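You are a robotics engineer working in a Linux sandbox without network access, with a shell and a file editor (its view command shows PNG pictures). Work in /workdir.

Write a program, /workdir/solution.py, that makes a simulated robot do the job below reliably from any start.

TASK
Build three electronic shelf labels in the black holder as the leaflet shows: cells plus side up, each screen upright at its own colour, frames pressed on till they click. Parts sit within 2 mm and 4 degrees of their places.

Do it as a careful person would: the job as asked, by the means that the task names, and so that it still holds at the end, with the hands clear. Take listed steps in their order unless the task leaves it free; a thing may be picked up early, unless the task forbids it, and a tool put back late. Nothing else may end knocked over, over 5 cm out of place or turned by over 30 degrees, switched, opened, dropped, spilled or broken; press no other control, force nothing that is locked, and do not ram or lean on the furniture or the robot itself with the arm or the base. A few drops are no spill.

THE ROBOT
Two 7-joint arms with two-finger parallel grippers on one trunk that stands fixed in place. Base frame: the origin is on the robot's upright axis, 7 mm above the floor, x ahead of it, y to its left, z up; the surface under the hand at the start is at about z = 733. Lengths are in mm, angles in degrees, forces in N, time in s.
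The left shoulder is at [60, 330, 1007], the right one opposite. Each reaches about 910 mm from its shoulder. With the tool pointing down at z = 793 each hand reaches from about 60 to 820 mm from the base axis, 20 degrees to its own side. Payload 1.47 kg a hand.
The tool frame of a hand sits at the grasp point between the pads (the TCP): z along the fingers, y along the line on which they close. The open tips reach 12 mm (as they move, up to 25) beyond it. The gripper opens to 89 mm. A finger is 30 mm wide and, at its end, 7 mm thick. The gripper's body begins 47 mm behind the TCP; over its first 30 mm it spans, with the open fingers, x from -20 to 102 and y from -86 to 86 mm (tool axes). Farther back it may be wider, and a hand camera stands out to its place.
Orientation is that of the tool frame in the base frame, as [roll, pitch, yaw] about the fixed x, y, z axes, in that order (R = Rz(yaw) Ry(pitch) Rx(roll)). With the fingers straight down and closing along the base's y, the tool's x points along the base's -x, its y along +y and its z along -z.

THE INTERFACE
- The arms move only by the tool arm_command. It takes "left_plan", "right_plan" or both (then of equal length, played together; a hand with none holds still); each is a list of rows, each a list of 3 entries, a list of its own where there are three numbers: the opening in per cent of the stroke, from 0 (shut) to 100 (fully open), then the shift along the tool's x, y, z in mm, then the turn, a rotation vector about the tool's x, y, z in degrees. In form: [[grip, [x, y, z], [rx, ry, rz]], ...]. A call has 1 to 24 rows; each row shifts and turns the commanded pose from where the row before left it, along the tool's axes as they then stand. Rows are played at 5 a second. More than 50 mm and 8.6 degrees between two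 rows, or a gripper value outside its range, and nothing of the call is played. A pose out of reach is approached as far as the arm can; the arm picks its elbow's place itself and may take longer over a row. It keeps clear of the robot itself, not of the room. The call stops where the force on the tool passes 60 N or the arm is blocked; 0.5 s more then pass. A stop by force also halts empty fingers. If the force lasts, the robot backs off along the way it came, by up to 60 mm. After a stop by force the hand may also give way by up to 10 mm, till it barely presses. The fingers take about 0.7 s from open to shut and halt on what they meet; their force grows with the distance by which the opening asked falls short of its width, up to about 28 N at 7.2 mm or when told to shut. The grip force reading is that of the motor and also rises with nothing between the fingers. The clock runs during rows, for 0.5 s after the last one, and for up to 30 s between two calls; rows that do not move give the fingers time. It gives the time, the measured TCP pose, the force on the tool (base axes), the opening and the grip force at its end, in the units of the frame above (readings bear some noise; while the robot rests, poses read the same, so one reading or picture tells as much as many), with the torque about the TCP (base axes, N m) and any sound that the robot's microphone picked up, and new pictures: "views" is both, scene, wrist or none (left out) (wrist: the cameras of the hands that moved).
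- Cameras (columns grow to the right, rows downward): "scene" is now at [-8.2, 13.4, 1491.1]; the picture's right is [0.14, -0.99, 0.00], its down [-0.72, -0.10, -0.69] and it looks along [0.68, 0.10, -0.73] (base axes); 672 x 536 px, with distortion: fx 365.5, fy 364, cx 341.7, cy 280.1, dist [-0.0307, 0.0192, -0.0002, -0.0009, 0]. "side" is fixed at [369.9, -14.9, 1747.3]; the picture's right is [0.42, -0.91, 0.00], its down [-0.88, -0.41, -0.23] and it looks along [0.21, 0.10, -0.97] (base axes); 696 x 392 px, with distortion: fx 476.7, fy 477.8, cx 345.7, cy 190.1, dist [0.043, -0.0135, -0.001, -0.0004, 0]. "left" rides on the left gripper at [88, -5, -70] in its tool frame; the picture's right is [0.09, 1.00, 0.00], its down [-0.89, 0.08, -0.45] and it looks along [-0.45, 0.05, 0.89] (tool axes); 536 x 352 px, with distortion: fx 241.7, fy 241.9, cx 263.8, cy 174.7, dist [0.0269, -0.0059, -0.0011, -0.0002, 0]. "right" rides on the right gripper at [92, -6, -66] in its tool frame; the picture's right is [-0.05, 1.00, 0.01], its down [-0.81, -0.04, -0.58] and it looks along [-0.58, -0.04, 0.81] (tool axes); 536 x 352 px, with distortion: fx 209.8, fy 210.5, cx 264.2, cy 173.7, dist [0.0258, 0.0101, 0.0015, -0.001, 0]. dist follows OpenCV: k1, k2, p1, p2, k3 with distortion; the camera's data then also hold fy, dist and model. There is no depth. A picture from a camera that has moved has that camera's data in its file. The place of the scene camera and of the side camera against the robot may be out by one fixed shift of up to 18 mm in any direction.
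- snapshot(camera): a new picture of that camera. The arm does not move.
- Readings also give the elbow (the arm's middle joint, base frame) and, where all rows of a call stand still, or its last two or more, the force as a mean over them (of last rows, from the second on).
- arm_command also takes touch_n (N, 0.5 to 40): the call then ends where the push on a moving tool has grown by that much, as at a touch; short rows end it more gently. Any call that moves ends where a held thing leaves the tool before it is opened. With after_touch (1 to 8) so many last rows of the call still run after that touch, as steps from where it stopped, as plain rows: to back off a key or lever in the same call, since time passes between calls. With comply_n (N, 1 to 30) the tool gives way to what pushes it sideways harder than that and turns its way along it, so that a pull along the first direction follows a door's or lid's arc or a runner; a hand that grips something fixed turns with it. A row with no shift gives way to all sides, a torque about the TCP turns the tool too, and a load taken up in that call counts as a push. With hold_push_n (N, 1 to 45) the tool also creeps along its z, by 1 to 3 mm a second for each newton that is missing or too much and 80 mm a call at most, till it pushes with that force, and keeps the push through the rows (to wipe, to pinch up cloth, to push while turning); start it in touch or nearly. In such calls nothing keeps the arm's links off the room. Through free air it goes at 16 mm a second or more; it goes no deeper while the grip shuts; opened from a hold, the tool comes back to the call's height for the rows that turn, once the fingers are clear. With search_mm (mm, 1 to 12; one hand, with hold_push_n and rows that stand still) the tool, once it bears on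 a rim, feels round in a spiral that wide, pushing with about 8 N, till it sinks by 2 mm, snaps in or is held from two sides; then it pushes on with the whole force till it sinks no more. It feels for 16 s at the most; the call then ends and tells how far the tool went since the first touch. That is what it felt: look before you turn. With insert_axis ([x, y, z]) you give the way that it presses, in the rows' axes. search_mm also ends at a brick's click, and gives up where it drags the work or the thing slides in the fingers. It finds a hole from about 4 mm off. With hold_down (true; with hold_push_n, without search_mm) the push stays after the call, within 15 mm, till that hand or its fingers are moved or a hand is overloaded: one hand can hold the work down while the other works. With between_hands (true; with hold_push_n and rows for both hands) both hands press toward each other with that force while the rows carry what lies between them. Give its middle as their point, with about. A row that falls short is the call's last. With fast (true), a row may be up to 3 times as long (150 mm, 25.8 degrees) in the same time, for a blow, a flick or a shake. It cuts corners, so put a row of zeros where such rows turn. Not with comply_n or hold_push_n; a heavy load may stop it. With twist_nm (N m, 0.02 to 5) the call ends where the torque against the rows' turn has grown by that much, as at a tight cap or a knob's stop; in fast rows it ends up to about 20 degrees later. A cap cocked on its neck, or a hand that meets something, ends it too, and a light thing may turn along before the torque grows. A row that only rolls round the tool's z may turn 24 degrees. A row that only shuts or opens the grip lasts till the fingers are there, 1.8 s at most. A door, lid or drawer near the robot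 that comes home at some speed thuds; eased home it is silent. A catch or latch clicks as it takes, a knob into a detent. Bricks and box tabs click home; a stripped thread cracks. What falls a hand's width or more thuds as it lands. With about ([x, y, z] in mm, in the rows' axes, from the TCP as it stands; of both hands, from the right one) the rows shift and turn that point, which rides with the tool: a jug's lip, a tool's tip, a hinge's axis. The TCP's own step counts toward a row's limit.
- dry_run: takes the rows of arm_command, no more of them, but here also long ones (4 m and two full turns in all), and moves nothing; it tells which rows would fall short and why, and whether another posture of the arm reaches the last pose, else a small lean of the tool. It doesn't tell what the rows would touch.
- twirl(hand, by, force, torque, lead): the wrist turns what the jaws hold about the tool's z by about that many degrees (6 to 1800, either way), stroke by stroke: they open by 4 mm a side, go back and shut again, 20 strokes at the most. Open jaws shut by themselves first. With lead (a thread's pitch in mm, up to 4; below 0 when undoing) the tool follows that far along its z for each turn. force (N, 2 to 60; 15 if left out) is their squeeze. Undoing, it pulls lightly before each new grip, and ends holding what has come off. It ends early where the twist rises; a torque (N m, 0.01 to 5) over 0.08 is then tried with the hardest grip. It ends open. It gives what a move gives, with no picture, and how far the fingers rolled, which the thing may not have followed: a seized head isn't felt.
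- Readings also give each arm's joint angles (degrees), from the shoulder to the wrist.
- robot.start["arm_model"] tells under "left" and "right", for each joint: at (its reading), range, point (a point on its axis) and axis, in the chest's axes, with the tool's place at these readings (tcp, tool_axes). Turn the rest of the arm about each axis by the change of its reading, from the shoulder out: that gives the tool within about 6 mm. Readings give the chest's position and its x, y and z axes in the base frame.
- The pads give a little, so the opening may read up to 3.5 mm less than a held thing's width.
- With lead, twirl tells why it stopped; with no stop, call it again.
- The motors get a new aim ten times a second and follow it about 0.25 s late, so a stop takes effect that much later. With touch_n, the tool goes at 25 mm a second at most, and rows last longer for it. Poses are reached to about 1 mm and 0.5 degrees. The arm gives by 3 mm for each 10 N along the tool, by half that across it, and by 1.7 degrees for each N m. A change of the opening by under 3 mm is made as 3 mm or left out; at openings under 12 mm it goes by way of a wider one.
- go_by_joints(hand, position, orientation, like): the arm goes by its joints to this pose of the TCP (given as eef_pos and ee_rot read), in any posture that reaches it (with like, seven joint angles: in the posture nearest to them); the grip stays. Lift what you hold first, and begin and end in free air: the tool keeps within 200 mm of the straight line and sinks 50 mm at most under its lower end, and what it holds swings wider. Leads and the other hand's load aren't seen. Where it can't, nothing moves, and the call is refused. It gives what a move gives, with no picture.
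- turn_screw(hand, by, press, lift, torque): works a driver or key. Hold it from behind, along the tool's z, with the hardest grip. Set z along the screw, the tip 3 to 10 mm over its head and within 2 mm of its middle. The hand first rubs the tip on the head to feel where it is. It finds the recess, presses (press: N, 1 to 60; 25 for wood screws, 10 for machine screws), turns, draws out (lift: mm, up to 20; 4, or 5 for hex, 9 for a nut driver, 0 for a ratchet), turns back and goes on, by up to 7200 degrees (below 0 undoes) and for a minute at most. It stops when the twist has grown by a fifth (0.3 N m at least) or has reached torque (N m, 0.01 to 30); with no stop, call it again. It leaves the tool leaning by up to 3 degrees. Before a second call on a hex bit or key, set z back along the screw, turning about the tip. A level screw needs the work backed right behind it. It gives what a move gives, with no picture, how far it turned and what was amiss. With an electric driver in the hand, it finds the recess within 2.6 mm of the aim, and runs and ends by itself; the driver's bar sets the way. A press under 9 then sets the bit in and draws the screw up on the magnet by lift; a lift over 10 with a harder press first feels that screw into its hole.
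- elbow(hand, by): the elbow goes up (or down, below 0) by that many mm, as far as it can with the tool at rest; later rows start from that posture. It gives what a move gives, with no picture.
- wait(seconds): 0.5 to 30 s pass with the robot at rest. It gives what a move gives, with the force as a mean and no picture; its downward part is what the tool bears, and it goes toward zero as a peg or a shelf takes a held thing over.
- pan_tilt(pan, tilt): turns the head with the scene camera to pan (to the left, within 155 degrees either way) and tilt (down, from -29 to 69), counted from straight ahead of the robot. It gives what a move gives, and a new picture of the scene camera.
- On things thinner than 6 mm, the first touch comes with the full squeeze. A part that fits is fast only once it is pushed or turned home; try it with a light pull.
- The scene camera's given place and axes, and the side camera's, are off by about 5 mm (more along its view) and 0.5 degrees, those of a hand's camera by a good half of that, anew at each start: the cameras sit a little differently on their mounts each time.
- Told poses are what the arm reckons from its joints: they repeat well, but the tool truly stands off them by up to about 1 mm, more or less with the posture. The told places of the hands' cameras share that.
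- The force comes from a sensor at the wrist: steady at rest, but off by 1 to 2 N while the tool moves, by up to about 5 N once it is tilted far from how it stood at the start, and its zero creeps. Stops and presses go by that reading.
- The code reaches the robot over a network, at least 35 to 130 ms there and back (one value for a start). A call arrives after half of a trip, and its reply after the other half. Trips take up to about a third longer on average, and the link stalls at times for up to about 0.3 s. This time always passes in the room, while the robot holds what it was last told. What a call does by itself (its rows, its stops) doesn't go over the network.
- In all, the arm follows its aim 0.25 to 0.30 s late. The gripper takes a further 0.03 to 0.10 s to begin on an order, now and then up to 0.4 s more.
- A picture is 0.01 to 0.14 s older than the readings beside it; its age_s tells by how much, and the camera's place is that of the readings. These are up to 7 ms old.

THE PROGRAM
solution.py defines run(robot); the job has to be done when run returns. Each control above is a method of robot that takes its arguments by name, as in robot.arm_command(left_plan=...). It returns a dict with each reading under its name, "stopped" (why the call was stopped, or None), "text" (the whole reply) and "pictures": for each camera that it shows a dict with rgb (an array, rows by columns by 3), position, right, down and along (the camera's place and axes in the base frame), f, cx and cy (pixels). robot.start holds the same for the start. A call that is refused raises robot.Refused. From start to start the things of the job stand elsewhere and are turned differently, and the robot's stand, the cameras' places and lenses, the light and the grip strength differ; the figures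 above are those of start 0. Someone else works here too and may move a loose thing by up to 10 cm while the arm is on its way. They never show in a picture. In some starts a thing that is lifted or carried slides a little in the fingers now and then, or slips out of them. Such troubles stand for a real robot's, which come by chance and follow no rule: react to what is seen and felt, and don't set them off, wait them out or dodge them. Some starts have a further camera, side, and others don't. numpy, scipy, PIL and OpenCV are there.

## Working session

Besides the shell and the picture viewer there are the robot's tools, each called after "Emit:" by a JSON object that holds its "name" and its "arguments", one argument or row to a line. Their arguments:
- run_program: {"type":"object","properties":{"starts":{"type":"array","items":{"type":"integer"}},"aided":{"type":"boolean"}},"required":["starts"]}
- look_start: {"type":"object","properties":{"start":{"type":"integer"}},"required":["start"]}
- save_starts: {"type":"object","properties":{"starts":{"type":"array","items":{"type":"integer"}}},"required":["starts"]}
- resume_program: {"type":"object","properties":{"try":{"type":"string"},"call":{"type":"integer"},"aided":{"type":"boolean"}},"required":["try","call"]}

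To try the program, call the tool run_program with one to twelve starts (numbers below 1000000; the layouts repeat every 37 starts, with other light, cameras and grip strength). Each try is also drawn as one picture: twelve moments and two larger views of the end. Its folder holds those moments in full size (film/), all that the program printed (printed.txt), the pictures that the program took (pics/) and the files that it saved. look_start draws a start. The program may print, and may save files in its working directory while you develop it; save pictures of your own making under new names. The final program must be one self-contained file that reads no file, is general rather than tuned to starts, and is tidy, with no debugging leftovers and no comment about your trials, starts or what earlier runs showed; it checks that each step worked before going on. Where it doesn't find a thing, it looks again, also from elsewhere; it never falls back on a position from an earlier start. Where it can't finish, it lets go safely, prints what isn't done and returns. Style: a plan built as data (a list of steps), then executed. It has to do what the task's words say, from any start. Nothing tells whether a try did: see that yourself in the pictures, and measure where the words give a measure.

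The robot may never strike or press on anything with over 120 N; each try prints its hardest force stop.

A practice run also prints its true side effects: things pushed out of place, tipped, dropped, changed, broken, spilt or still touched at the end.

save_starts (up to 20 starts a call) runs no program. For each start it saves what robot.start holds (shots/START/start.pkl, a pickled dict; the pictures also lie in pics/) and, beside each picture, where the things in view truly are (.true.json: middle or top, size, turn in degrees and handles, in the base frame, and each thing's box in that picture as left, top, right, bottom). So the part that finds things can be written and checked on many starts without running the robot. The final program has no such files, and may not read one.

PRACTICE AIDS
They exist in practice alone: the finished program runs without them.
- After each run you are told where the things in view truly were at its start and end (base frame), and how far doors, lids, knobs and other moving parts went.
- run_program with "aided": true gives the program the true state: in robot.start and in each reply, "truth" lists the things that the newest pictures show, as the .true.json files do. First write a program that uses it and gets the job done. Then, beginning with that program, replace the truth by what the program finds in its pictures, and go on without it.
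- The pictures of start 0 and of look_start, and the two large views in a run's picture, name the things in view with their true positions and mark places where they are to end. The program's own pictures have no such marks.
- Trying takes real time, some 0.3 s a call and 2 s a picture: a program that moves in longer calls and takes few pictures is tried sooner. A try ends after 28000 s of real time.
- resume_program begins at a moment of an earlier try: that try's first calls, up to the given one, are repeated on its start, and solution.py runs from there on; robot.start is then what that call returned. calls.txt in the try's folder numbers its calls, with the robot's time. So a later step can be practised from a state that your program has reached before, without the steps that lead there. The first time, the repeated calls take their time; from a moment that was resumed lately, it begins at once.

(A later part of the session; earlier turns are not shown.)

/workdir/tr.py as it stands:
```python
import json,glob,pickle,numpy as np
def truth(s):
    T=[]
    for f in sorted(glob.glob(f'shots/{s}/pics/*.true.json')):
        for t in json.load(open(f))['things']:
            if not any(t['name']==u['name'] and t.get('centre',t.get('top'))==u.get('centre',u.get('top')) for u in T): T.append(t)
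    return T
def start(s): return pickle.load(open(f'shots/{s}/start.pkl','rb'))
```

View /workdir/v/m0.png

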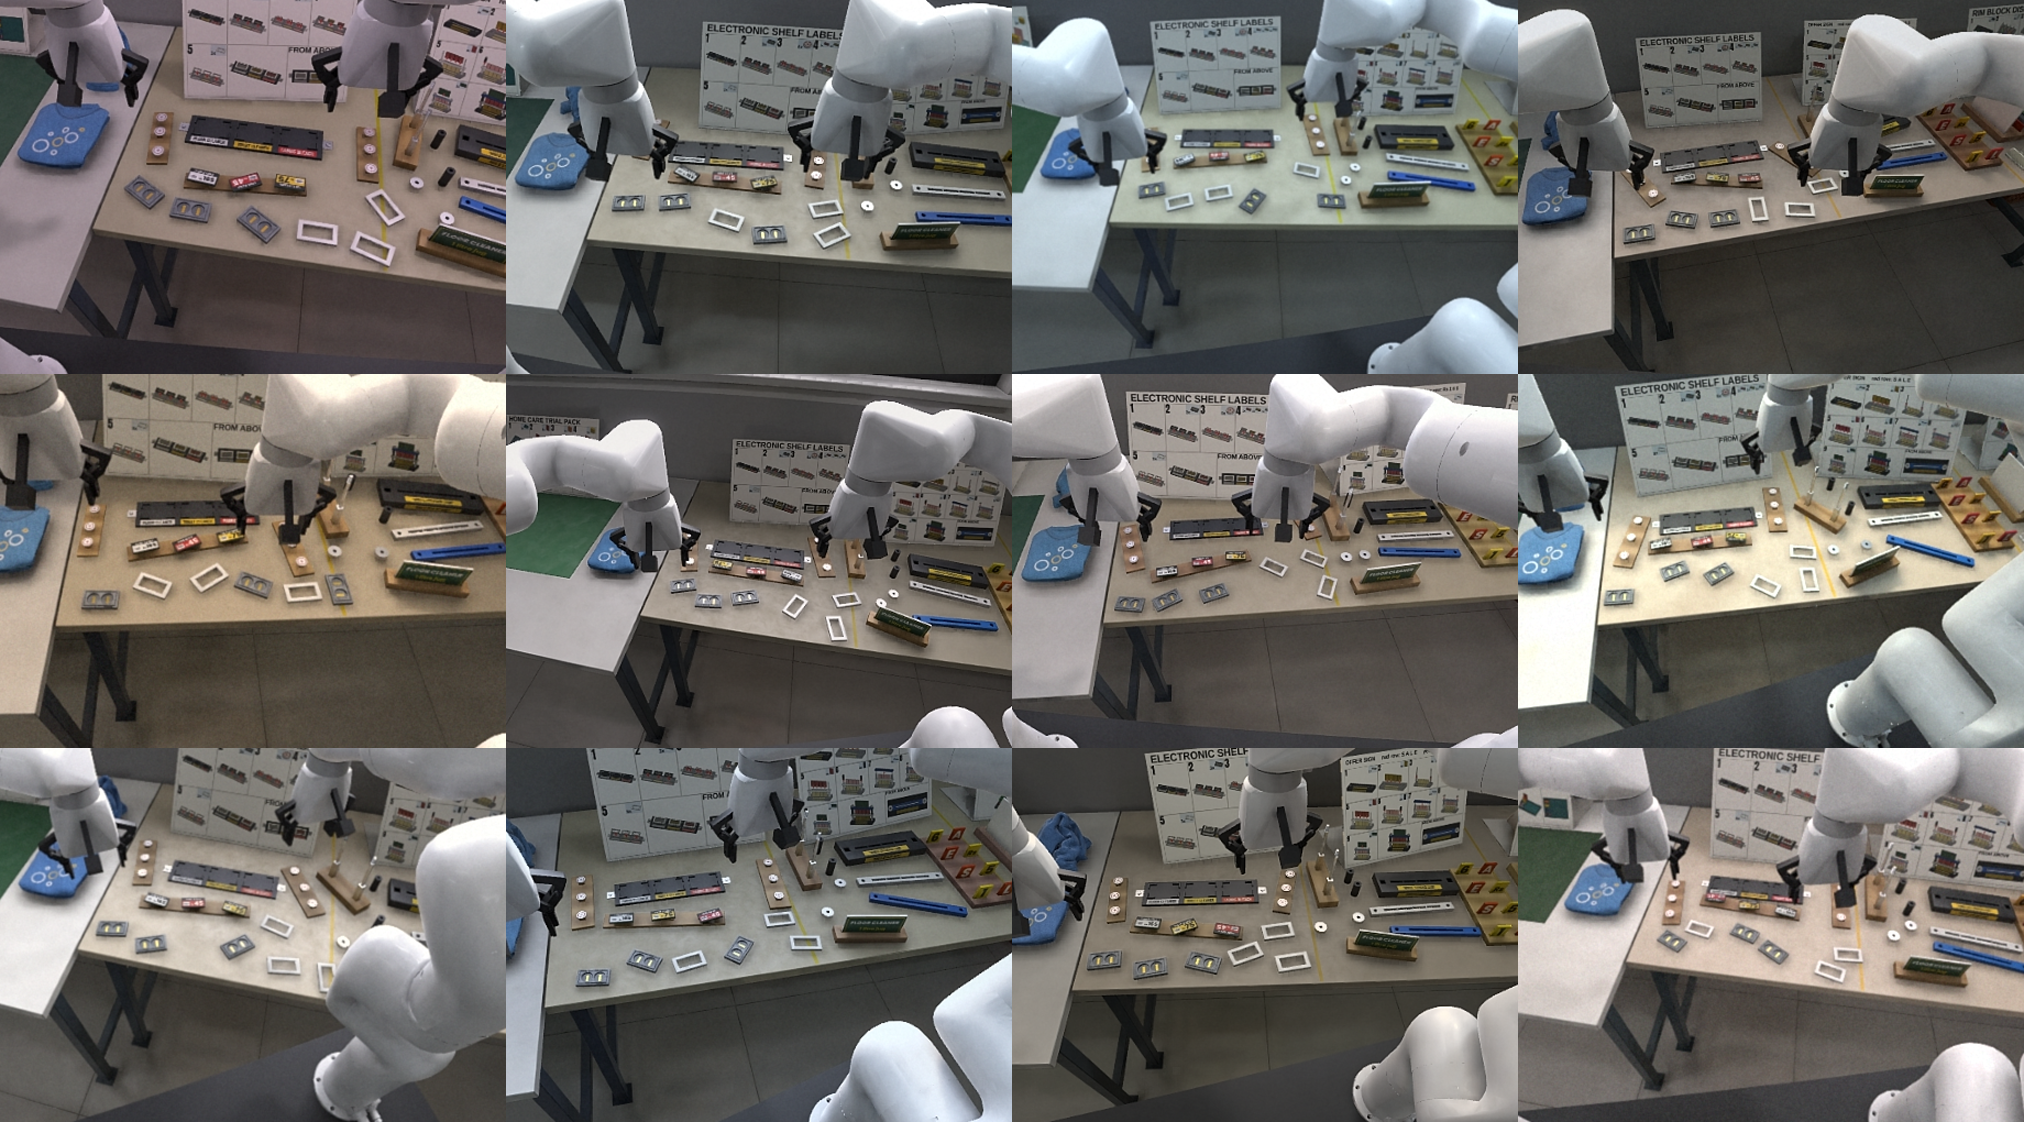

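```bash
cd /workdir; python3 -c "
from tr import *
import collections
D=collections.defaultdict(list)
for s in range(37):
    T=truth(s)
    for t in T: D[t['name']].append((s,t))
    c=collections.Counter(t['name'] for t in T)
    sh=[t for t in T if 'shell' in t['name']]
    ce=[t['centre'][:2] for t in T if 'coin' in t['name']]
    print(s,sh[0]['size'],sh[0]['foot_top_z'],len(sh),c['coin cell'],c['label front frame'],[(t['name'][0],int(t['yaw'])) for t in T if 'price' in t['name']],[t['tilt'] for t in T if t['tilt']], sorted([tuple(map(int,c)) for c in ce],key=lambda c:c[1]))
for n,L in D.items():
    P=np.array([t.get('centre') for s,t in L]);S=np.array([t['size'] for s,t in L])
    print(n,len(L),P.min(0),P.max(0),S.min(0),S.max(0))
"
python3 -c "
import cv2,numpy as np
from tr import *
for s in range(37):
  d=start(s)
  print(s,[(k,p['rgb'].shape[:2],p['f']) for k,p in d['pictures'].items()], np.round(d['pictures']['side']['position']), np.round(d['pictures']['left']['position']-d['left_eef_pos']),d['pictures']['left']['along'],np.round(d['pictures']['right']['position']-d['right_eef_pos']),d['pictures']['right']['along'])
" | head -14
```

```text
0 [70.0, 40.0, 11.0] [733.0, 745.0] 3 6 3 [('w', -89), ('y', 109), ('r', 64)] [] [(752, -220), (692, -214), (632, -212), (756, 208), (697, 224), (639, 241)]
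1 [79.0, 45.0, 13.0] [730.0, 743.0] 3 6 3 [('w', -101), ('y', 84), ('r', 112)] [] [(664, -266), (611, -261), (556, -257), (570, 214), (628, 220), (673, 224)]
2 [75.0, 43.0, 12.0] [741.0, 753.0] 3 6 3 [('w', -115), ('y', -68), ('r', -84)] [] [(738, -130), (788, -130), (686, -124), (825, 319), (773, 324), (712, 330)]
3 [70.0, 40.0, 11.0] [750.0, 761.0] 3 6 3 [('w', 107), ('y', -81), ('r', 88)] [] [(776, -351), (717, -345), (658, -340), (662, 153), (720, 157), (781, 165)]
4 [77.0, 44.0, 12.0] [744.0, 757.0] 3 6 3 [('w', -74), ('y', -94), ('r', -83)] [] [(726, -208), (765, -161), (801, -121), (592, 230), (634, 274), (676, 312)]
5 [74.0, 42.0, 12.0] [734.0, 746.0] 3 6 3 [('w', -75), ('y', -74), ('r', -64)] [] [(545, -228), (599, -214), (648, -205), (603, 245), (706, 245), (650, 247)]
6 [75.0, 43.0, 12.0] [742.0, 755.0] 3 6 3 [('w', 60), ('y', 72), ('r', -101)] [] [(762, -369), (702, -365), (638, -363), (818, 56), (694, 58), (760, 63)]
7 [69.0, 39.0, 11.0] [748.0, 759.0] 3 6 3 [('w', -77), ('y', -85), ('r', -80)] [] [(716, -205), (771, -183), (826, -160), (561, 284), (613, 306), (666, 327)]
8 [71.0, 40.0, 11.0] [737.0, 749.0] 3 6 3 [('w', -91), ('y', 71), ('r', -91)] [] [(698, -389), (642, -373), (579, -360), (690, 27), (634, 53), (576, 77)]
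9 [72.0, 41.0, 12.0] [750.0, 761.0] 3 6 3 [('w', -129), ('y', -129), ('r', -108)] [] [(584, -479), (522, -475), (468, -468), (815, -131), (761, -109), (705, -89)]
10 [69.0, 39.0, 11.0] [750.0, 761.0] 3 6 3 [('w', -108), ('y', -103), ('r', -94)] [] [(690, -525), (631, -507), (571, -489), (824, -56), (763, -44), (702, -32)]
11 [80.0, 45.0, 13.0] [748.0, 761.0] 3 6 3 [('w', -110), ('y', -79), ('r', 66)] [] [(670, -330), (620, -302), (570, -276), (757, 149), (700, 160), (646, 161)]
12 [70.0, 40.0, 11.0] [748.0, 760.0] 3 6 3 [('w', -117), ('y', -99), ('r', 76)] [] [(663, -382), (613, -367), (557, -349), (733, 96), (676, 105), (618, 110)]
13 [72.0, 41.0, 12.0] [730.0, 742.0] 3 6 3 [('w', -90), ('y', 105), ('r', 113)] [] [(819, -177), (757, -156), (703, -136), (737, 300), (678, 308), (613, 314)]
14 [80.0, 45.0, 13.0] [740.0, 753.0] 3 6 3 [('w', 63), ('y', -108), ('r', -113)] [] [(448, -665), (404, -631), (354, -593), (696, -236), (639, -226), (576, -213)]
15 [70.0, 39.0, 11.0] [745.0, 757.0] 3 6 3 [('w', 97), ('y', -96), ('r', 125)] [] [(590, -301), (650, -288), (713, -277), (806, 204), (745, 216), (682, 226)]
16 [76.0, 43.0, 12.0] [745.0, 757.0] 3 6 3 [('w', -114), ('y', -113), ('r', 95)] [] [(622, -368), (563, -344), (507, -322), (578, 80), (639, 83), (699, 89)]
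17 [75.0, 42.0, 12.0] [750.0, 762.0] 3 6 3 [('w', 74), ('y', 99), ('r', 79)] [] [(637, -299), (750, -297), (694, -296), (718, 165), (662, 174), (610, 184)]
18 [71.0, 40.0, 11.0] [745.0, 756.0] 3 6 3 [('w', 67), ('y', 91), ('r', 93)] [] [(601, -277), (657, -258), (709, -235), (614, 206), (671, 220), (731, 236)]
19 [76.0, 43.0, 12.0] [749.0, 761.0] 3 6 3 [('w', -105), ('y', 93), ('r', 54)] [] [(700, -260), (641, -258), (754, -256), (656, 244), (709, 246), (772, 251)]
20 [71.0, 40.0, 12.0] [737.0, 748.0] 3 6 3 [('w', -108), ('y', -101), ('r', -100)] [] [(692, -414), (632, -406), (572, -400), (749, 3), (696, 33), (648, 62)]
21 [80.0, 45.0, 13.0] [732.0, 744.0] 3 6 3 [('w', 113), ('y', -72), ('r', 118)] [] [(775, -228), (714, -226), (655, -219), (797, 197), (743, 210), (683, 224)]
22 [79.0, 45.0, 13.0] [735.0, 748.0] 3 6 3 [('w', -78), ('y', 81), ('r', -85)] [] [(497, -239), (554, -235), (615, -232), (784, 191), (727, 214), (671, 232)]
23 [74.0, 42.0, 12.0] [747.0, 759.0] 3 6 3 [('w', -108), ('y', -97), ('r', 94)] [] [(681, -385), (634, -372), (576, -355), (698, 90), (644, 117), (602, 147)]
24 [75.0, 43.0, 12.0] [742.0, 755.0] 3 6 3 [('w', -73), ('y', -73), ('r', 72)] [] [(704, -200), (648, -199), (593, -198), (608, 269), (671, 271), (725, 273)]
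25 [76.0, 43.0, 12.0] [732.0, 745.0] 3 6 3 [('w', -63), ('y', -88), ('r', 88)] [] [(747, -292), (808, -292), (690, -288), (638, 185), (701, 185), (576, 190)]
26 [73.0, 42.0, 12.0] [749.0, 760.0] 3 6 3 [('w', 42), ('y', 87), ('r', -114)] [] [(513, -359), (560, -343), (607, -316), (592, 112), (541, 113), (648, 116)]
27 [75.0, 43.0, 12.0] [733.0, 745.0] 3 6 3 [('w', -126), ('y', -102), ('r', -94)] [] [(602, -298), (550, -281), (501, -259), (753, 99), (708, 134), (657, 160)]
28 [80.0, 45.0, 13.0] [738.0, 751.0] 3 6 3 [('w', 75), ('y', 80), ('r', 116)] [] [(719, -273), (663, -267), (610, -258), (589, 162), (645, 172), (696, 178)]
29 [73.0, 41.0, 12.0] [731.0, 742.0] 3 6 3 [('w', 79), ('y', -100), ('r', 89)] [] [(683, -292), (633, -280), (580, -255), (715, 224), (663, 232), (605, 234)]
30 [74.0, 42.0, 12.0] [730.0, 742.0] 3 6 3 [('w', 76), ('y', -105), ('r', -87)] [] [(733, -360), (677, -338), (629, -318), (673, 107), (618, 108), (729, 112)]
31 [73.0, 41.0, 12.0] [740.0, 752.0] 3 6 3 [('w', 84), ('y', -75), ('r', 97)] [] [(713, -131), (769, -115), (827, -103), (595, 255), (653, 277), (704, 296)]
32 [74.0, 42.0, 12.0] [742.0, 754.0] 3 6 3 [('w', 115), ('y', -100), ('r', 99)] [] [(690, -192), (751, -175), (811, -160), (615, 227), (674, 248), (728, 275)]
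33 [76.0, 43.0, 12.0] [739.0, 751.0] 3 6 3 [('w', -105), ('y', -146), ('r', -117)] [] [(518, -676), (489, -627), (451, -577), (701, -252), (665, -207), (630, -153)]
34 [78.0, 44.0, 13.0] [749.0, 761.0] 3 6 3 [('w', 75), ('y', -124), ('r', 102)] [] [(649, -343), (703, -319), (748, -297), (600, 105), (652, 122), (702, 144)]
35 [74.0, 42.0, 12.0] [741.0, 753.0] 3 6 3 [('w', 45), ('y', 76), ('r', -90)] [] [(744, -347), (691, -332), (633, -326), (679, 156), (732, 156), (793, 156)]
36 [79.0, 45.0, 13.0] [735.0, 748.0] 3 6 3 [('w', -83), ('y', 103), ('r', -53)] [] [(714, -61), (757, -39), (806, -11), (635, 378), (680, 403), (727, 430)]
label back shell 111 [ 361. -359.  736.] [609. 360. 756.] [69. 39. 11.] [80. 45. 13.]
coin cell 222 [ 354. -676.  747.] [827. 430. 768.] [23. 23.  5.] [26. 26.  5.]
white price screen 37 [ 469. -419.  748.] [679. 315. 768.] [56. 28.  5.] [65. 32.  5.]
yellow price screen 37 [ 486. -307.  748.] [676. 216. 768.] [56. 28.  5.] [65. 32.  5.]
red price screen 37 [ 427. -495.  748.] [684. 210. 768.] [56. 28.  5.] [65. 32.  5.]
label front frame 111 [ 238. -597.  734.] [659. 291. 754.] [69. 39.  8.] [80. 45.  9.]
sign post 10 [ 501. -564.  808.] [ 671. -326.  835.] [ 13.  13. 143.] [ 15.  15. 161.]
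cell board 8 [ 401. -627.  737.] [675. 307. 757.] [ 47. 159.  14.] [ 52. 178.  16.]
thumb nut 10 [ 472. -384.  738.] [ 662. -134.  756.] [25. 25. 13.] [29. 29. 15.]
green header board 1 [ 409. -494.  780.] [ 409. -494.  780.] [131.   5.  65.] [131.   5.  65.]
screen board 6 [ 554. -210.  738.] [642. 100. 757.] [274.  39.  14.] [302.  43.  16.]
folded blue t-shirt 2 [580. -25. 770.] [756. 495. 770.] [180. 199.  20.] [180. 199.  20.]
0 [('scene', (536, 672), 365.5), ('right', (352, 536), 209.8), ('left', (352, 536), 241.7), ('side', (392, 696), 476.7)] [ 370.  -15. 1747.] [-89.  -4.  69.] [ 0.4472  0.046  -0.8933] [-92.  -6.  65.] [ 0.5835 -0.0427 -0.811 ]
1 [('scene', (536, 672), 382.4), ('right', (352, 536), 254.0), ('left', (352, 536), 267.6), ('side', (392, 696), 367.4)] [ 244.  150. 1652.] [-90.  -3.  68.] [ 0.5384  0.0335 -0.8421] [-94.   0.  68.] [ 0.5587 -0.0365 -0.8285]
2 [('scene', (536, 672), 367.4), ('right', (352, 536), 254.3), ('left', (352, 536), 234.8), ('side', (392, 696), 449.1)] [ 435.  340. 1675.] [-88.  -4.  63.] [ 0.5567  0.0571 -0.8287] [-86.   0.  63.] [ 0.4654 -0.0196 -0.8849]
3 [('scene', (536, 672), 310.2), ('right', (352, 536), 254.2), ('left', (352, 536), 221.4), ('side', (392, 696), 451.8)] [ 388.  181. 1698.] [-92.  -0.  67.] [ 0.4747 -0.0458 -0.879 ] [-89.  -6.  63.] [ 0.5531  0.0207 -0.8329]
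4 [('scene', (536, 672), 318.4), ('right', (352, 536), 258.0), ('left', (352, 536), 255.9), ('side', (392, 696), 372.2)] [ 413.   58. 1765.] [-84.  -4.  64.] [ 0.5147 -0.0076 -0.8574] [-85.  -0.  67.] [ 0.5305 -0.0026 -0.8477]
5 [('scene', (536, 672), 386.9), ('right', (352, 536), 265.9), ('left', (352, 536), 240.2), ('side', (392, 696), 419.6)] [ 658. -147. 1732.] [-90.  -5.  65.] [ 0.481  -0.0581 -0.8748] [-93.   0.  68.] [ 0.5205 -0.0629 -0.8515]
6 [('scene', (536, 672), 300.5), ('right', (352, 536), 225.5), ('left', (352, 536), 235.0), ('side', (392, 696), 500.3)] [ 478.  -14. 1708.] [-90.   0.  66.] [ 0.4641 -0.0506 -0.8843] [-94.  -1.  68.] [ 0.5234 -0.0107 -0.852 ]
7 [('scene', (536, 672), 314.4), ('right', (352, 536), 285.8), ('left', (352, 536), 249.2), ('side', (392, 696), 451.8)] [ 421.  -72. 1769.] [-88.   2.  66.] [ 0.5585 -0.0301 -0.829 ] [-90.  -4.  67.] [ 0.5146 -0.0087 -0.8574]
8 [('scene', (536, 672), 305.9), ('right', (352, 536), 218.6), ('left', (352, 536), 285.4), ('side', (392, 696), 322.5)] [ 373.  -47. 1724.] [-92.   1.  66.] [ 0.4987  0.0617 -0.8646] [-84.   3.  65.] [ 0.4826 -0.0085 -0.8758]
9 [('scene', (536, 672), 343.7), ('right', (352, 536), 250.7), ('left', (352, 536), 248.6), ('side', (392, 696), 356.1)] [ 371.  -95. 1751.] [-88.  -0.  66.] [ 0.5875 -0.0034 -0.8093] [-93.  -6.  68.] [ 0.5046  0.0209 -0.8631]
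10 [('scene', (536, 672), 375.9), ('right', (352, 536), 267.8), ('left', (352, 536), 238.7), ('side', (392, 696), 462.9)] [ 433. -335. 1743.] [-96.   6.  69.] [ 0.5005 -0.0685 -0.863 ] [-91.   3.  68.] [ 0.5147  0.0188 -0.8572]
11 [('scene', (536, 672), 325.5), ('right', (352, 536), 212.8), ('left', (352, 536), 221.9), ('side', (392, 696), 355.6)] [ 288.   88. 1732.] [-92.   4.  67.] [ 0.5533 -0.0175 -0.8329] [-87.  -3.  66.] [ 0.451  -0.0334 -0.8918]
12 [('scene', (536, 672), 314.6), ('right', (352, 536), 255.8), ('left', (352, 536), 270.6), ('side', (392, 696), 525.6)] [ 228. -278. 2037.] [-93.   1.  67.] [ 0.556   0.0595 -0.8291] [-95.  -6.  68.] [ 0.5878 -0.0047 -0.809 ]
13 [('scene', (536, 672), 330.7), ('right', (352, 536), 253.4), ('left', (352, 536), 277.7), ('side', (392, 696), 436.3)] [ 301.   19. 1646.] [-94.  -0.  65.] [ 0.5858 -0.059  -0.8083] [-89.  -6.  68.] [ 0.5772 -0.0637 -0.8141]
```

Emit:
{"name": "look_start", "arguments": {
  "start": 1
}}

```text
time_s: 0.0
left_eef_pos: [471.2, 251.3, 1006.6]
left_ee_rot: [180.0, 0.0, 180.0]
left_wrist_force: [0.0, 0.0, 0.0]
left_moment: [0.0, 0.0, 0.0]
left_opening: 88.8
left_finger_force: 0.1
left_joint angles: [93.1, -37.6, -65.8, 120.0, -34.4, 79.6, -140.3]
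left_elbow: [117.0, 489.0, 1252.0]
right_eef_pos: [436.5, -153.7, 1052.5]
right_ee_rot: [180.0, 0.0, 179.9]
right_wrist_force: [0.0, 0.0, 0.0]
right_moment: [0.0, 0.0, 0.0]
right_opening: 88.8
right_finger_force: 0.1
right_joint angles: [65.7, -15.5, -35.6, 115.7, -9.2, 77.2, -146.8]
right_elbow: [71.9, -377.0, 1301.2]
chest position: [-0.1, -0.1, 1007.0]
chest axes: [[1.0, -0.0005, 0.0], [0.0005, 1.0, 0.0], [0.0, 0.0, 1.0]]
head pan, tilt: [4.4, 53.3]
pictures: runs/003_start1/pics/000_scene.png, runs/003_start1/pics/000_right.png, runs/003_start1/pics/000_left.png, runs/003_start1/pics/000_side.png
```

View /workdir/runs/003_start1/pics/000_side.png

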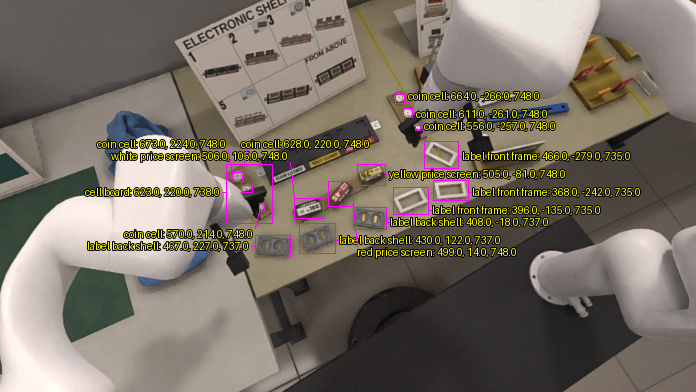

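```bash
cd /workdir; python3 -c "
import cv2,numpy as np
ims=[cv2.imread(f'shots/{s}/pics/000_scene.png') for s in (14,33,36,9,10,20)]
cv2.imwrite('v/a.png',np.vstack([np.hstack(ims[:3]),np.hstack(ims[3:])]))
"
```

```text
(no output)
```

View /workdir/v/a.png

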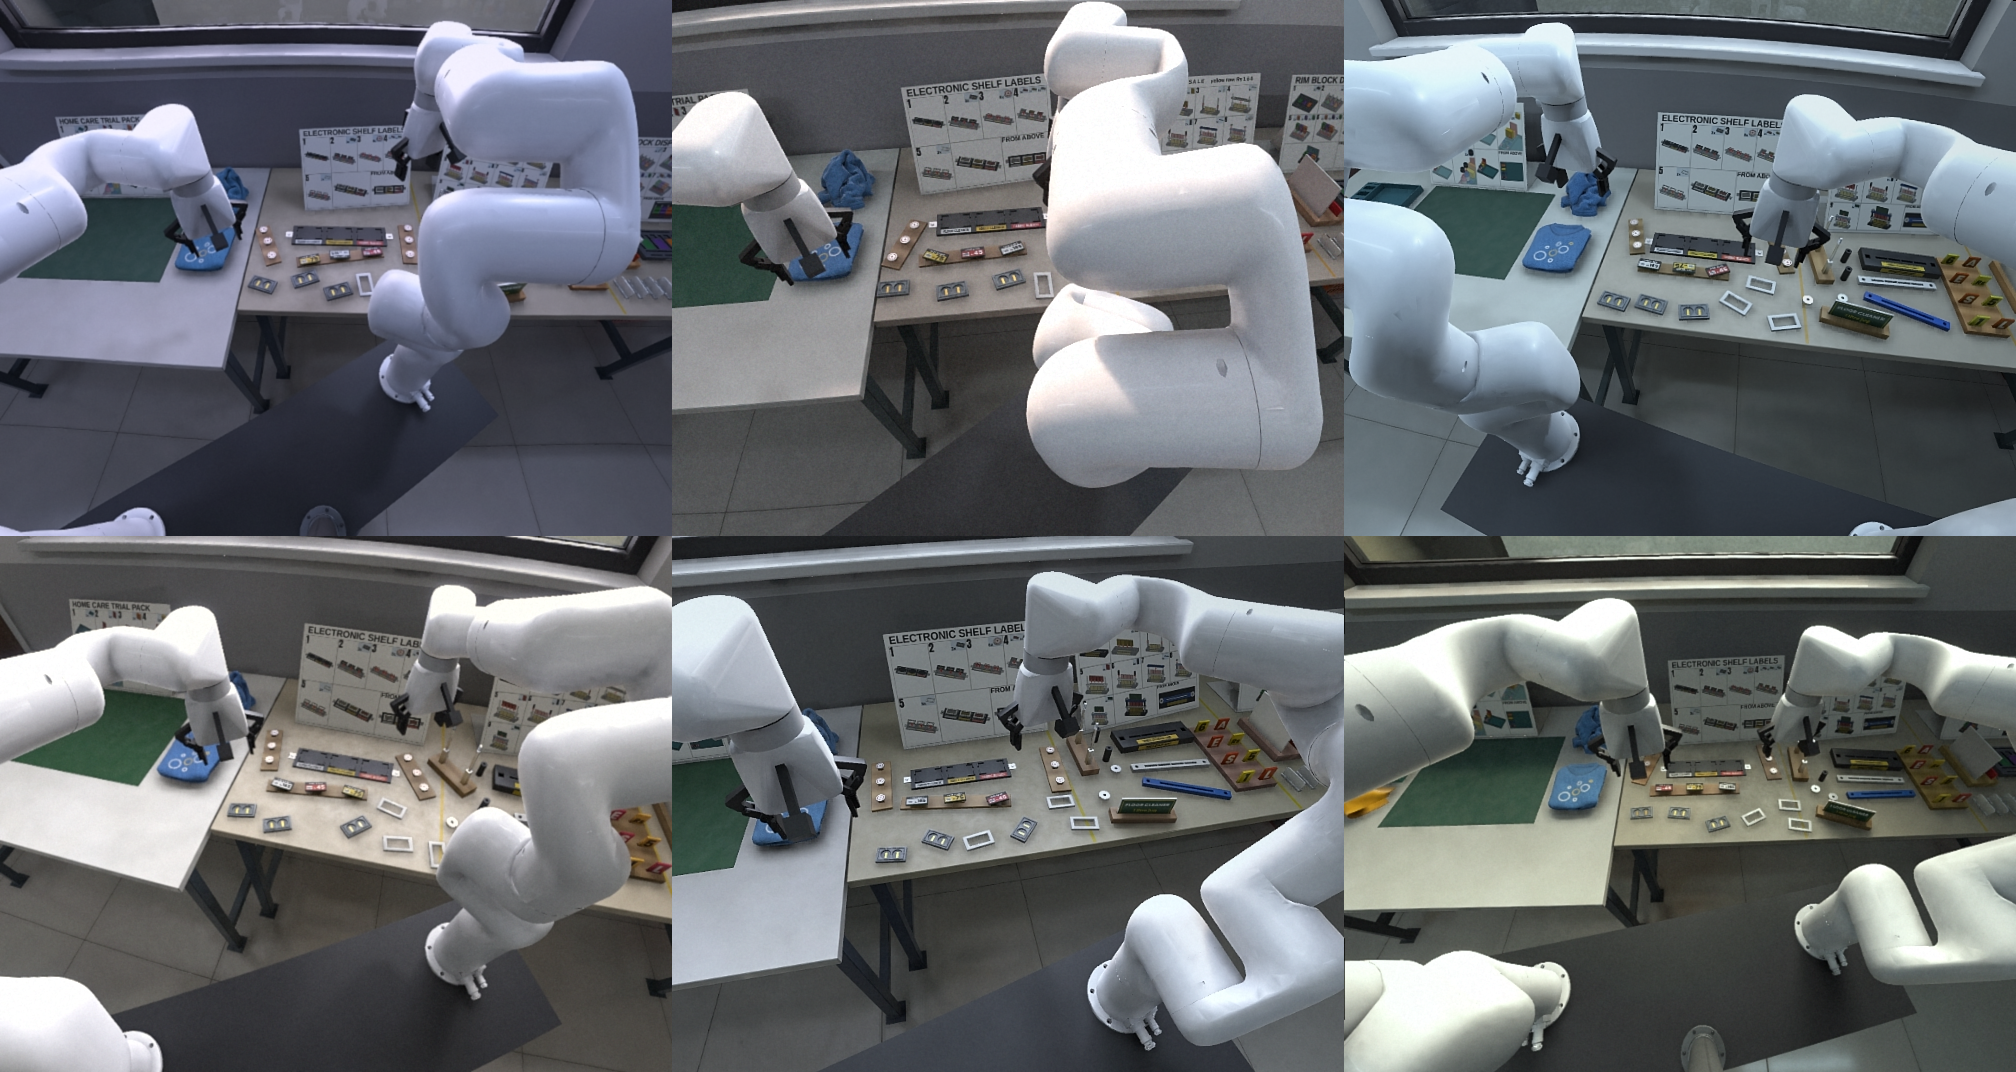

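```bash
mkdir -p /workdir/src && cd /workdir && cat > src/xlib.py <<'E'
import numpy as np, cv2, pickle, time, os
from scipy.spatial.transform import Rotation as Rot

def rot(v): return Rot.from_rotvec(np.radians(v)).as_matrix()
def down(yaw, pitch=0.0, roll=0.0):
    "tool x points along yaw; pitch about the closing axis"
    c, s = np.cos(np.radians(yaw)), np.sin(np.radians(yaw))
    return np.array([[c, s, 0], [s, -c, 0], [0, 0, -1.0]]) @ rot([0, pitch, 0]) @ rot([roll, 0, 0])

class X:
    def __init__(s, robot):
        s.r = robot; s.last = robot.start; s.grip = {h: min(100, robot.start[h+'_opening']/0.887) for h in ('left','right')}; s.log = []
    def pose(s, h):
        return np.array(s.last[h+'_eef_pos'], float), Rot.from_euler('xyz', s.last[h+'_ee_rot'], degrees=True).as_matrix()
    def cmd(s, h, rows, **kw):
        for i in range(0, len(rows), 24):
            s.last = s.r.arm_command(**{h+'_plan': rows[i:i+24]}, **kw)
            if s.last['stopped']: print('STOP', s.last['stopped']); break
        return s.last
    def rows(s, h, p, R=None, spin=0.0, step=40, astep=8):
        p0, R0 = s.pose(h); p = np.array(p, float)
        if R is None: R = R0
        rv = Rot.from_matrix((rot([0,0,spin]) @ R0).T @ R).as_rotvec(degrees=True)
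        n = int(max(np.linalg.norm(p-p0)/step, (abs(spin)+np.linalg.norm(rv))/astep, 0)) + 1
        rows = []; pp, Rp = p0, R0
        for i in range(1, n+1):
            t = i/n; pn = p0+(p-p0)*t; Rn = rot([0,0,spin*t]) @ R0 @ rot(rv*t)
            rows.append([s.grip[h], (Rp.T@(pn-pp)).tolist(), Rot.from_matrix(Rp.T@Rn).as_rotvec(degrees=True).tolist()])
            pp, Rp = pn, Rn
        return rows
    def go(s, h, p, R=None, spin=0.0, step=40, **kw):
        return s.cmd(h, s.rows(h, p, R, spin, step), **kw)
    def jaw(s, h, mm):
        s.grip[h] = float(np.clip(mm/0.887, 0, 100))
        return s.cmd(h, [[s.grip[h], [0,0,0], [0,0,0]]])
    def show(s, h, tag=''):
        L = s.last
        print(tag, L['time_s'], L[h+'_eef_pos'], L[h+'_ee_rot'], 'F', L[h+'_wrist_force'], 'M', L[h+'_moment'], 'o', L[h+'_opening'], L[h+'_finger_force'], 'q', L[h+'_joint angles'])
    def snap(s, cam, tag=''):
        r = s.r.snapshot(camera=cam)
        s.log.append(dict(tag=tag, cam=cam, pic=r['pictures'][cam], read={k: v for k, v in s.last.items() if k != 'pictures'}, truth=r.get('truth')))
        return r
    def save(s):
        pickle.dump(s.log, open('log.pkl', 'wb'))
E
cat > src/x1.py <<'E'
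def run(robot):
    x = X(robot); h='left'
    print(os.getcwd(), os.cpu_count())
    try:
        x.go('right', [400,-420,1000])
        x.go(h, [476,142,830], down(270), spin=90); x.show(h); print(x.last['text']); print(list(x.last))
        r=x.snap(h,'shell'); print(r['text'], list(r))
        for tag,p in (('shell',[476,142,765]),('shell',[476,95,762]),('shell',[476,65,762])):
            x.go(h,p,down(270)); x.show(h,tag); x.snap(h,tag)
        x.go(h,[476,100,800],down(270))
        x.go(h,[440,142,800],down(360),spin=90)
        for tag,p in (('shell',[476,142,765]),('shell',[430,142,762])):
            x.go(h,p,down(0)); x.show(h,tag); x.snap(h,tag)
        x.go(h,[500,142,800],down(0))
        x.go(h,[598,144,800],down(270),spin=-90)
        for tag,p in (('screen',[598,144,772]),('screen',[598,90,772]),('cell',[639,190,772]),('cell',[639,241,772]),('holder',[690,110,772]),('holder',[690,60,772]),('holder',[680,15,772]),('holder',[680,15,850])):
            x.go(h,p,down(270)); x.show(h,tag); x.snap(h,tag)
        x.go(h,[680,60,850],down(180),spin=-90)
        for tag,p in (('holder',[700,110,772]),('holder',[690,20,772]),('holder',[690,20,850])):
            x.go(h,p,down(180)); x.show(h,tag); x.snap(h,tag)
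        for tag,p in (('leaf',[760,90,880]),('leaf',[760,-40,880]),('leaf',[760,-40,810]),('leaf',[760,90,810])):
            x.go(h,p,down(180,-45)); x.show(h,tag); x.snap(h,tag)
        x.go(h,[600,20,850],down(180))
        for tag,p in (('frame',[469,-77,800]),('frame',[469,-77,760]),('frame',[515,-77,762])):
            x.go(h,p,down(180)); x.show(h,tag); x.snap(h,tag)
        for tag,p in (('frame',[470,-77,790]),('frame',[470,-77,770]),('shell',[435,13,772])):
            x.go(h,p,down(180,-25)); x.show(h,tag); x.snap(h,tag)
        x.snap('scene'); x.snap('side')
    finally:
        x.save()
E
cat src/xlib.py src/x1.py > solution.py; python3 -c "
from solution import *
print(down(180,-45))"
```

```text
[[-7.07106781e-01  1.22464680e-16  7.07106781e-01]
 [ 8.65956056e-17  1.00000000e+00 -8.65956056e-17]
 [-7.07106781e-01  0.00000000e+00 -7.07106781e-01]]
```

Emit:
{"name": "run_program", "arguments": {
  "starts": [0],
  "aided": true
}}

```text
start 0: the program ran to its end; ended at 58 s after 63 calls; force stops 0; side effects: none; picture: runs/004_start0/film.png
truly, at the start (base frame, mm): label back shell middle [436.0, 273.0, 739.0], turned -94.0 degrees; coin cell middle [639.0, 241.0, 751.0], turned -93.0 degrees; coin cell middle [632.0, -212.0, 751.0], turned 102.0 degrees; white price screen middle [598.0, 144.0, 750.0], turned -89.0 degrees; label back shell middle [476.0, 142.0, 739.0], turned -94.0 degrees; coin cell middle [697.0, 224.0, 751.0], turned -95.0 degrees; coin cell middle [692.0, -214.0, 751.0], turned 70.0 degrees; yellow price screen middle [592.0, 39.0, 750.0], turned 109.0 degrees; label back shell middle [435.0, 13.0, 739.0], turned -95.0 degrees; coin cell middle [756.0, 208.0, 751.0], turned -113.0 degrees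; coin cell middle [752.0, -220.0, 751.0], turned 95.0 degrees; red price screen middle [573.0, -68.0, 750.0], turned 64.0 degrees; label front frame middle [469.0, -77.0, 737.0], turned -25.0 degrees; label front frame middle [457.0, -189.0, 737.0], turned -119.0 degrees; label front frame middle [541.0, -272.0, 737.0], turned -4.0 degrees; sign post middle [671.0, -326.0, 810.0], turned -92.0 degrees
truly, at the end (base frame, mm): label back shell middle [436.0, 273.0, 739.0], turned -94.0 degrees; coin cell middle [639.0, 241.0, 751.0], turned -93.0 degrees; coin cell middle [632.0, -212.0, 751.0], turned 102.0 degrees; white price screen middle [598.0, 144.0, 750.0], turned -89.0 degrees; label back shell middle [476.0, 142.0, 739.0], turned -94.0 degrees; coin cell middle [697.0, 224.0, 751.0], turned -95.0 degrees; coin cell middle [692.0, -214.0, 751.0], turned 70.0 degrees; yellow price screen middle [592.0, 39.0, 750.0], turned 109.0 degrees; label back shell middle [435.0, 13.0, 739.0], turned -95.0 degrees; coin cell middle [756.0, 208.0, 751.0], turned -113.0 degrees; coin cell middle [752.0, -220.0, 751.0], turned 95.0 degrees; red price screen middle [573.0, -68.0, 750.0], turned 64.0 degrees; label front frame middle [469.0, -77.0, 737.0], turned -25.0 degrees; label front frame middle [457.0, -189.0, 737.0], turned -119.0 degrees; label front frame middle [541.0, -272.0, 737.0], turned -4.0 degrees; screen board middle [589.0, 40.0, 740.0], turned -97.0 degrees
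5.9, 55.0, -25.6, 71.6, 24.3, 58.3, -82.8]
holder 28.1 [690.1, 60.0, 771.5] [179.9, 0.1, -90.0] F [0.2, 0.4, 0.3] M [-0.07, 0.01, -0.01] o 88.7 0.0 q [36.8, 59.8, -24.1, 61.9, 23.3, 62.8, -77.1]
holder 29.4 [680.0, 14.7, 772.7] [179.9, 0.0, -90.0] F [0.2, 0.3, 0.2] M [-0.06, 0.01, 0.0] o 88.7 0.0 q [40.0, 62.8, -25.5, 56.5, 24.9, 65.4, -73.3]
holder 31.4 [679.2, 15.4, 849.3] [-179.8, -0.1, -90.0] F [-0.1, 0.3, -0.1] M [-0.06, -0.02, 0.0] o 88.7 0.1 q [39.5, 56.9, -25.7, 54.2, 22.4, 72.7, -72.0]
holder 36.5 [700.5, 110.6, 772.9] [179.7, -0.2, -179.9] F [0.2, 0.5, -0.1] M [-0.08, 0.02, 0.0] o 88.7 0.1 q [26.6, 55.5, -12.5, 66.6, 11.7, 59.3, -166.5]
holder 37.8 [689.2, 20.0, 773.4] [-179.9, 0.4, -179.9] F [0.7, 0.4, 0.4] M [-0.07, 0.1, -0.01] o 88.7 0.0 q [31.6, 61.8, -10.5, 54.8, 10.1, 63.7, -157.8]
holder 38.9 [689.9, 20.0, 847.4] [-179.8, -0.2, -180.0] F [0.0, 0.1, -0.8] M [-0.04, 0.0, 0.01] o 88.7 0.0 q [30.5, 58.2, -9.6, 48.7, 8.8, 73.7, -157.1]
leaf 40.9 [760.0, 90.1, 881.6] [179.9, 44.9, -180.0] F [0.1, 0.5, 0.2] M [-0.06, 0.04, -0.05] o 88.7 0.0 q [45.8, 43.3, -30.8, 96.5, -2.8, 3.8, -147.3]
leaf 42.4 [760.7, -39.2, 879.5] [179.7, 44.8, 180.0] F [0.2, 0.9, 0.0] M [-0.09, 0.0, -0.08] o 88.7 0.0 q [54.9, 56.1, -35.9, 75.5, 1.1, 18.1, -138.2]
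leaf 43.7 [759.7, -41.4, 810.6] [-179.9, 45.0, 179.6] F [-0.4, 0.3, 0.2] M [-0.04, -0.02, -0.03] o 88.7 0.1 q [53.7, 63.2, -34.7, 74.8, 0.3, 11.8, -134.6]
leaf 45.3 [759.6, 90.9, 810.3] [-179.9, 45.1, 180.0] F [-0.1, 0.4, 0.2] M [-0.03, 0.01, -0.03] o 88.7 0.1 q [44.3, 51.8, -30.0, 95.6, -5.7, -3.5, -141.0]
frame 49.7 [469.0, -77.5, 799.2] [179.7, 0.0, -179.8] F [-0.1, 0.1, -0.1] M [-0.03, 0.0, 0.0] o 88.7 0.0 q [51.8, 32.5, -7.8, 101.4, 5.5, 46.6, -138.4]
frame 51.4 [469.0, -77.7, 761.3] [179.8, 0.0, -179.8] F [0.4, 0.1, -0.1] M [-0.01, 0.08, 0.02] o 88.7 0.1 q [52.2, 36.7, -8.2, 101.7, 7.0, 42.2, -139.4]
frame 53.3 [514.2, -76.5, 760.3] [-179.8, 0.1, 179.7] F [0.2, 0.4, -0.2] M [-0.08, 0.02, 0.0] o 88.7 0.1 q [47.8, 41.8, -7.2, 92.8, 6.9, 45.6, -142.8]
frame 54.9 [469.9, -77.0, 790.7] [180.0, 25.0, -180.0] F [-0.3, 0.7, -0.4] M [-0.11, -0.08, -0.05] o 88.7 0.1 q [77.5, 31.2, -30.4, 118.6, -14.3, 18.8, -114.1]
frame 55.8 [470.7, -77.2, 769.8] [179.9, 25.0, -179.9] F [0.2, 0.3, 0.1] M [-0.06, 0.03, -0.02] o 88.7 0.1 q [76.5, 34.2, -29.4, 118.2, -14.1, 16.4, -113.3]
shell 57.2 [434.6, 12.9, 771.6] [180.0, 25.0, -179.9] F [0.2, 0.2, 0.1] M [-0.03, 0.02, 0.0] o 88.7 0.0 q [84.5, 24.0, -41.4, 138.3, -24.3, 6.7, -108.2]
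```

```bash
cd /workdir; ls runs/004_start0 runs/004_start0/pics | head -30; head -c 2500 runs/004_start0/printed.txt; head -5 runs/004_start0/calls.txt | cut -c1-300
cat > vw.py <<'E'
import cv2,numpy as np,pickle
def grid(ims,cols,path,scale=1.0,rgb=True):
    ims=[i if i.ndim==3 else np.dstack([i]*3) for i in ims]
    ims=[np.clip(i,0,255).astype(np.uint8) for i in ims]
    if scale!=1: ims=[cv2.resize(i,None,fx=scale,fy=scale,interpolation=cv2.INTER_CUBIC if scale>1 else cv2.INTER_AREA) for i in ims]
    h=max(i.shape[0] for i in ims);w=max(i.shape[1] for i in ims)
    rows=(len(ims)+cols-1)//cols
    G=np.zeros((rows*h,cols*w,3),np.uint8)
    for k,i in enumerate(ims): G[k//cols*h:k//cols*h+i.shape[0],k%cols*w:k%cols*w+i.shape[1]]=i
    cv2.imwrite(path,G[...,::-1] if rgb else G)
def txt(im,t,c=(255,255,0),s=0.4):
    im=np.ascontiguousarray(np.clip(im,0,255).astype(np.uint8)).copy()
    if im.ndim==2: im=np.dstack([im]*3)
    cv2.putText(im,t,(2,11),0,s,c,1,cv2.LINE_AA); return im
E
python3 -c "
from vw import *
L=pickle.load(open('runs/004_start0/log.pkl','rb'))
grid([txt(l['pic']['rgb'],str(i)) for i,l in enumerate(L[:12])],3,'v/a.png',1.15)
grid([txt(l['pic']['rgb'],str(i+12)) for i,l in enumerate(L[12:27])],3,'v/b.png',1.0)
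"
```

```text
runs/004_start0:
calls.txt
film
film.png
log.pkl
pics
printed.txt
solution.py

runs/004_start0/pics:
000_left.json
000_left.png
000_right.json
000_right.png
000_scene.json
000_scene.png
000_side.json
000_side.png
004_left.json
004_left.png
006_left.json
006_left.png
008_left.json
008_left.png
010_left.json
010_left.png
015_left.json
015_left.png
017_left.json
017_left.png
/workdir/runs/004_start0 2
 5.2 [476.1, 142.5, 829.8] [179.9, -0.1, -90.1] F [0.0, 0.1, 0.1] M [-0.01, 0.0, -0.01] o 88.7 0.0 q [66.4, 12.8, -42.6, 129.9, 13.4, 41.4, -75.7]
time_s: 5.2
left_eef_pos: [476.1, 142.5, 829.8]
left_ee_rot: [179.9, -0.1, -90.1]
left_wrist_force: [0.0, 0.1, 0.1]
left_moment: [-0.01, 0.0, -0.01]
left_opening: 88.7
left_finger_force: 0.0
left_joint angles: [66.4, 12.8, -42.6, 129.9, 13.4, 41.4, -75.7]
left_elbow: [133.9, 250.1, 1284.1]
right_eef_pos: [400.2, -419.6, 1000.0]
right_ee_rot: [-179.7, -0.1, -180.0]
right_wrist_force: [0.2, -0.2, -0.3]
right_moment: [0.03, 0.04, -0.01]
right_opening: 88.7
right_finger_force: 0.0
right_joint angles: [69.1, -62.0, -56.1, 130.4, -47.5, 94.4, -150.2]
right_elbow: [12.9, -573.9, 1170.0]
left joints allow a turn about the tool's z of: [100.0, -280.0]
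chest position: [-0.2, 0.0, 1007.1]
chest axes: [[1.0, 0.0, 0.0], [0.0, 1.0, 0.0], [0.0, 0.0, 1.0]]
head pan, tilt: [8.1, 46.6]
['stopped', 'text', 'time_s', 'left_eef_pos', 'left_ee_rot', 'left_wrist_force', 'left_moment', 'left_opening', 'left_finger_force', 'left_joint angles', 'left_elbow', 'right_eef_pos', 'right_ee_rot', 'right_wrist_force', 'right_moment', 'right_opening', 'right_finger_force', 'right_joint angles', 'right_elbow', "left joints allow a turn about the tool's z of", 'chest position', 'chest axes', 'head pan, tilt', 'truth', 'pictures']
taken ['stopped', 'text', 'taken', 'truth', 'pictures']
shell 6.3 [476.0, 142.4, 764.9] [179.9, 0.3, -90.1] F [0.1, 0.0, 0.3] M [-0.01, -0.01, 0.0] o 88.7 0.1 q [60.5, 22.6, -35.1, 130.6, 23.5, 33.1, -82.7]
shell 7.5 [475.5, 93.7, 761.5] [-179.9, -0.3, -90.1] F [-0.1, 0.0, 0.1] M [-0.02, 0.0, 0.0] o 88.7 0.2 q [63.6, 26.1, -33.5, 126.0, 26.0, 34.3, -79.1]
shell 8.4 [476.4, 65.9, 762.4] [-180.0, 0.3, -89.8] F [0.2, 0.0, 0.2] M [0.01, 0.01, 0.0] o 88.7 0.0 q [65.1, 28.2, -32.7, 122.2, 25.0, 36.4, -74.9]
shell 13.8 [475.3, 142.2, 764.5] [-179.9, 0.2, -0.2] F [0.1, 0.2, 0.2] M [-0.04, 0.01, 0.0] o 88.7 0.0 q [73.6, 27.9, -48.2, 129.6, 35.6, 36.8, -1.3]
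shell 15.0 [429.7, 141.1, 762.4] [-180.0, -0.1, 0.2] F [0.2, -0.1, 0.4] M [0.0, 0.01, -0.02] o 88.7 0.0 q [82.3, 22.3, -52.2, 138.7, 34.4, 31.9, 2.3]
screen 20.1 [598.1, 143.7, 771.8] [180.0, 0.0, -90.2] F [0.3, -0.2, 0.2] M [0.01, 0.04, 0.0] o 88.7 0.1 q [44.8, 38.0, -29.1, 103.3, 25.0, 45.2, -87.2]
screen 21.4 [597.6, 89.8, 772.3] [-180.0, -0.1, -90.1] F [0.2, -0.1, -0.4] M [0.01, 0.02, 0.0] o 88.7 0.0 q [47.2, 40.6, -27.3, 97.9, 24.1, 47.3, -81.2]
1 2.0 s arm_command
2 5.2 s arm_command
3 5.2 s snapshot
4 6.3 s arm_command
5 6.3 s snapshot
```

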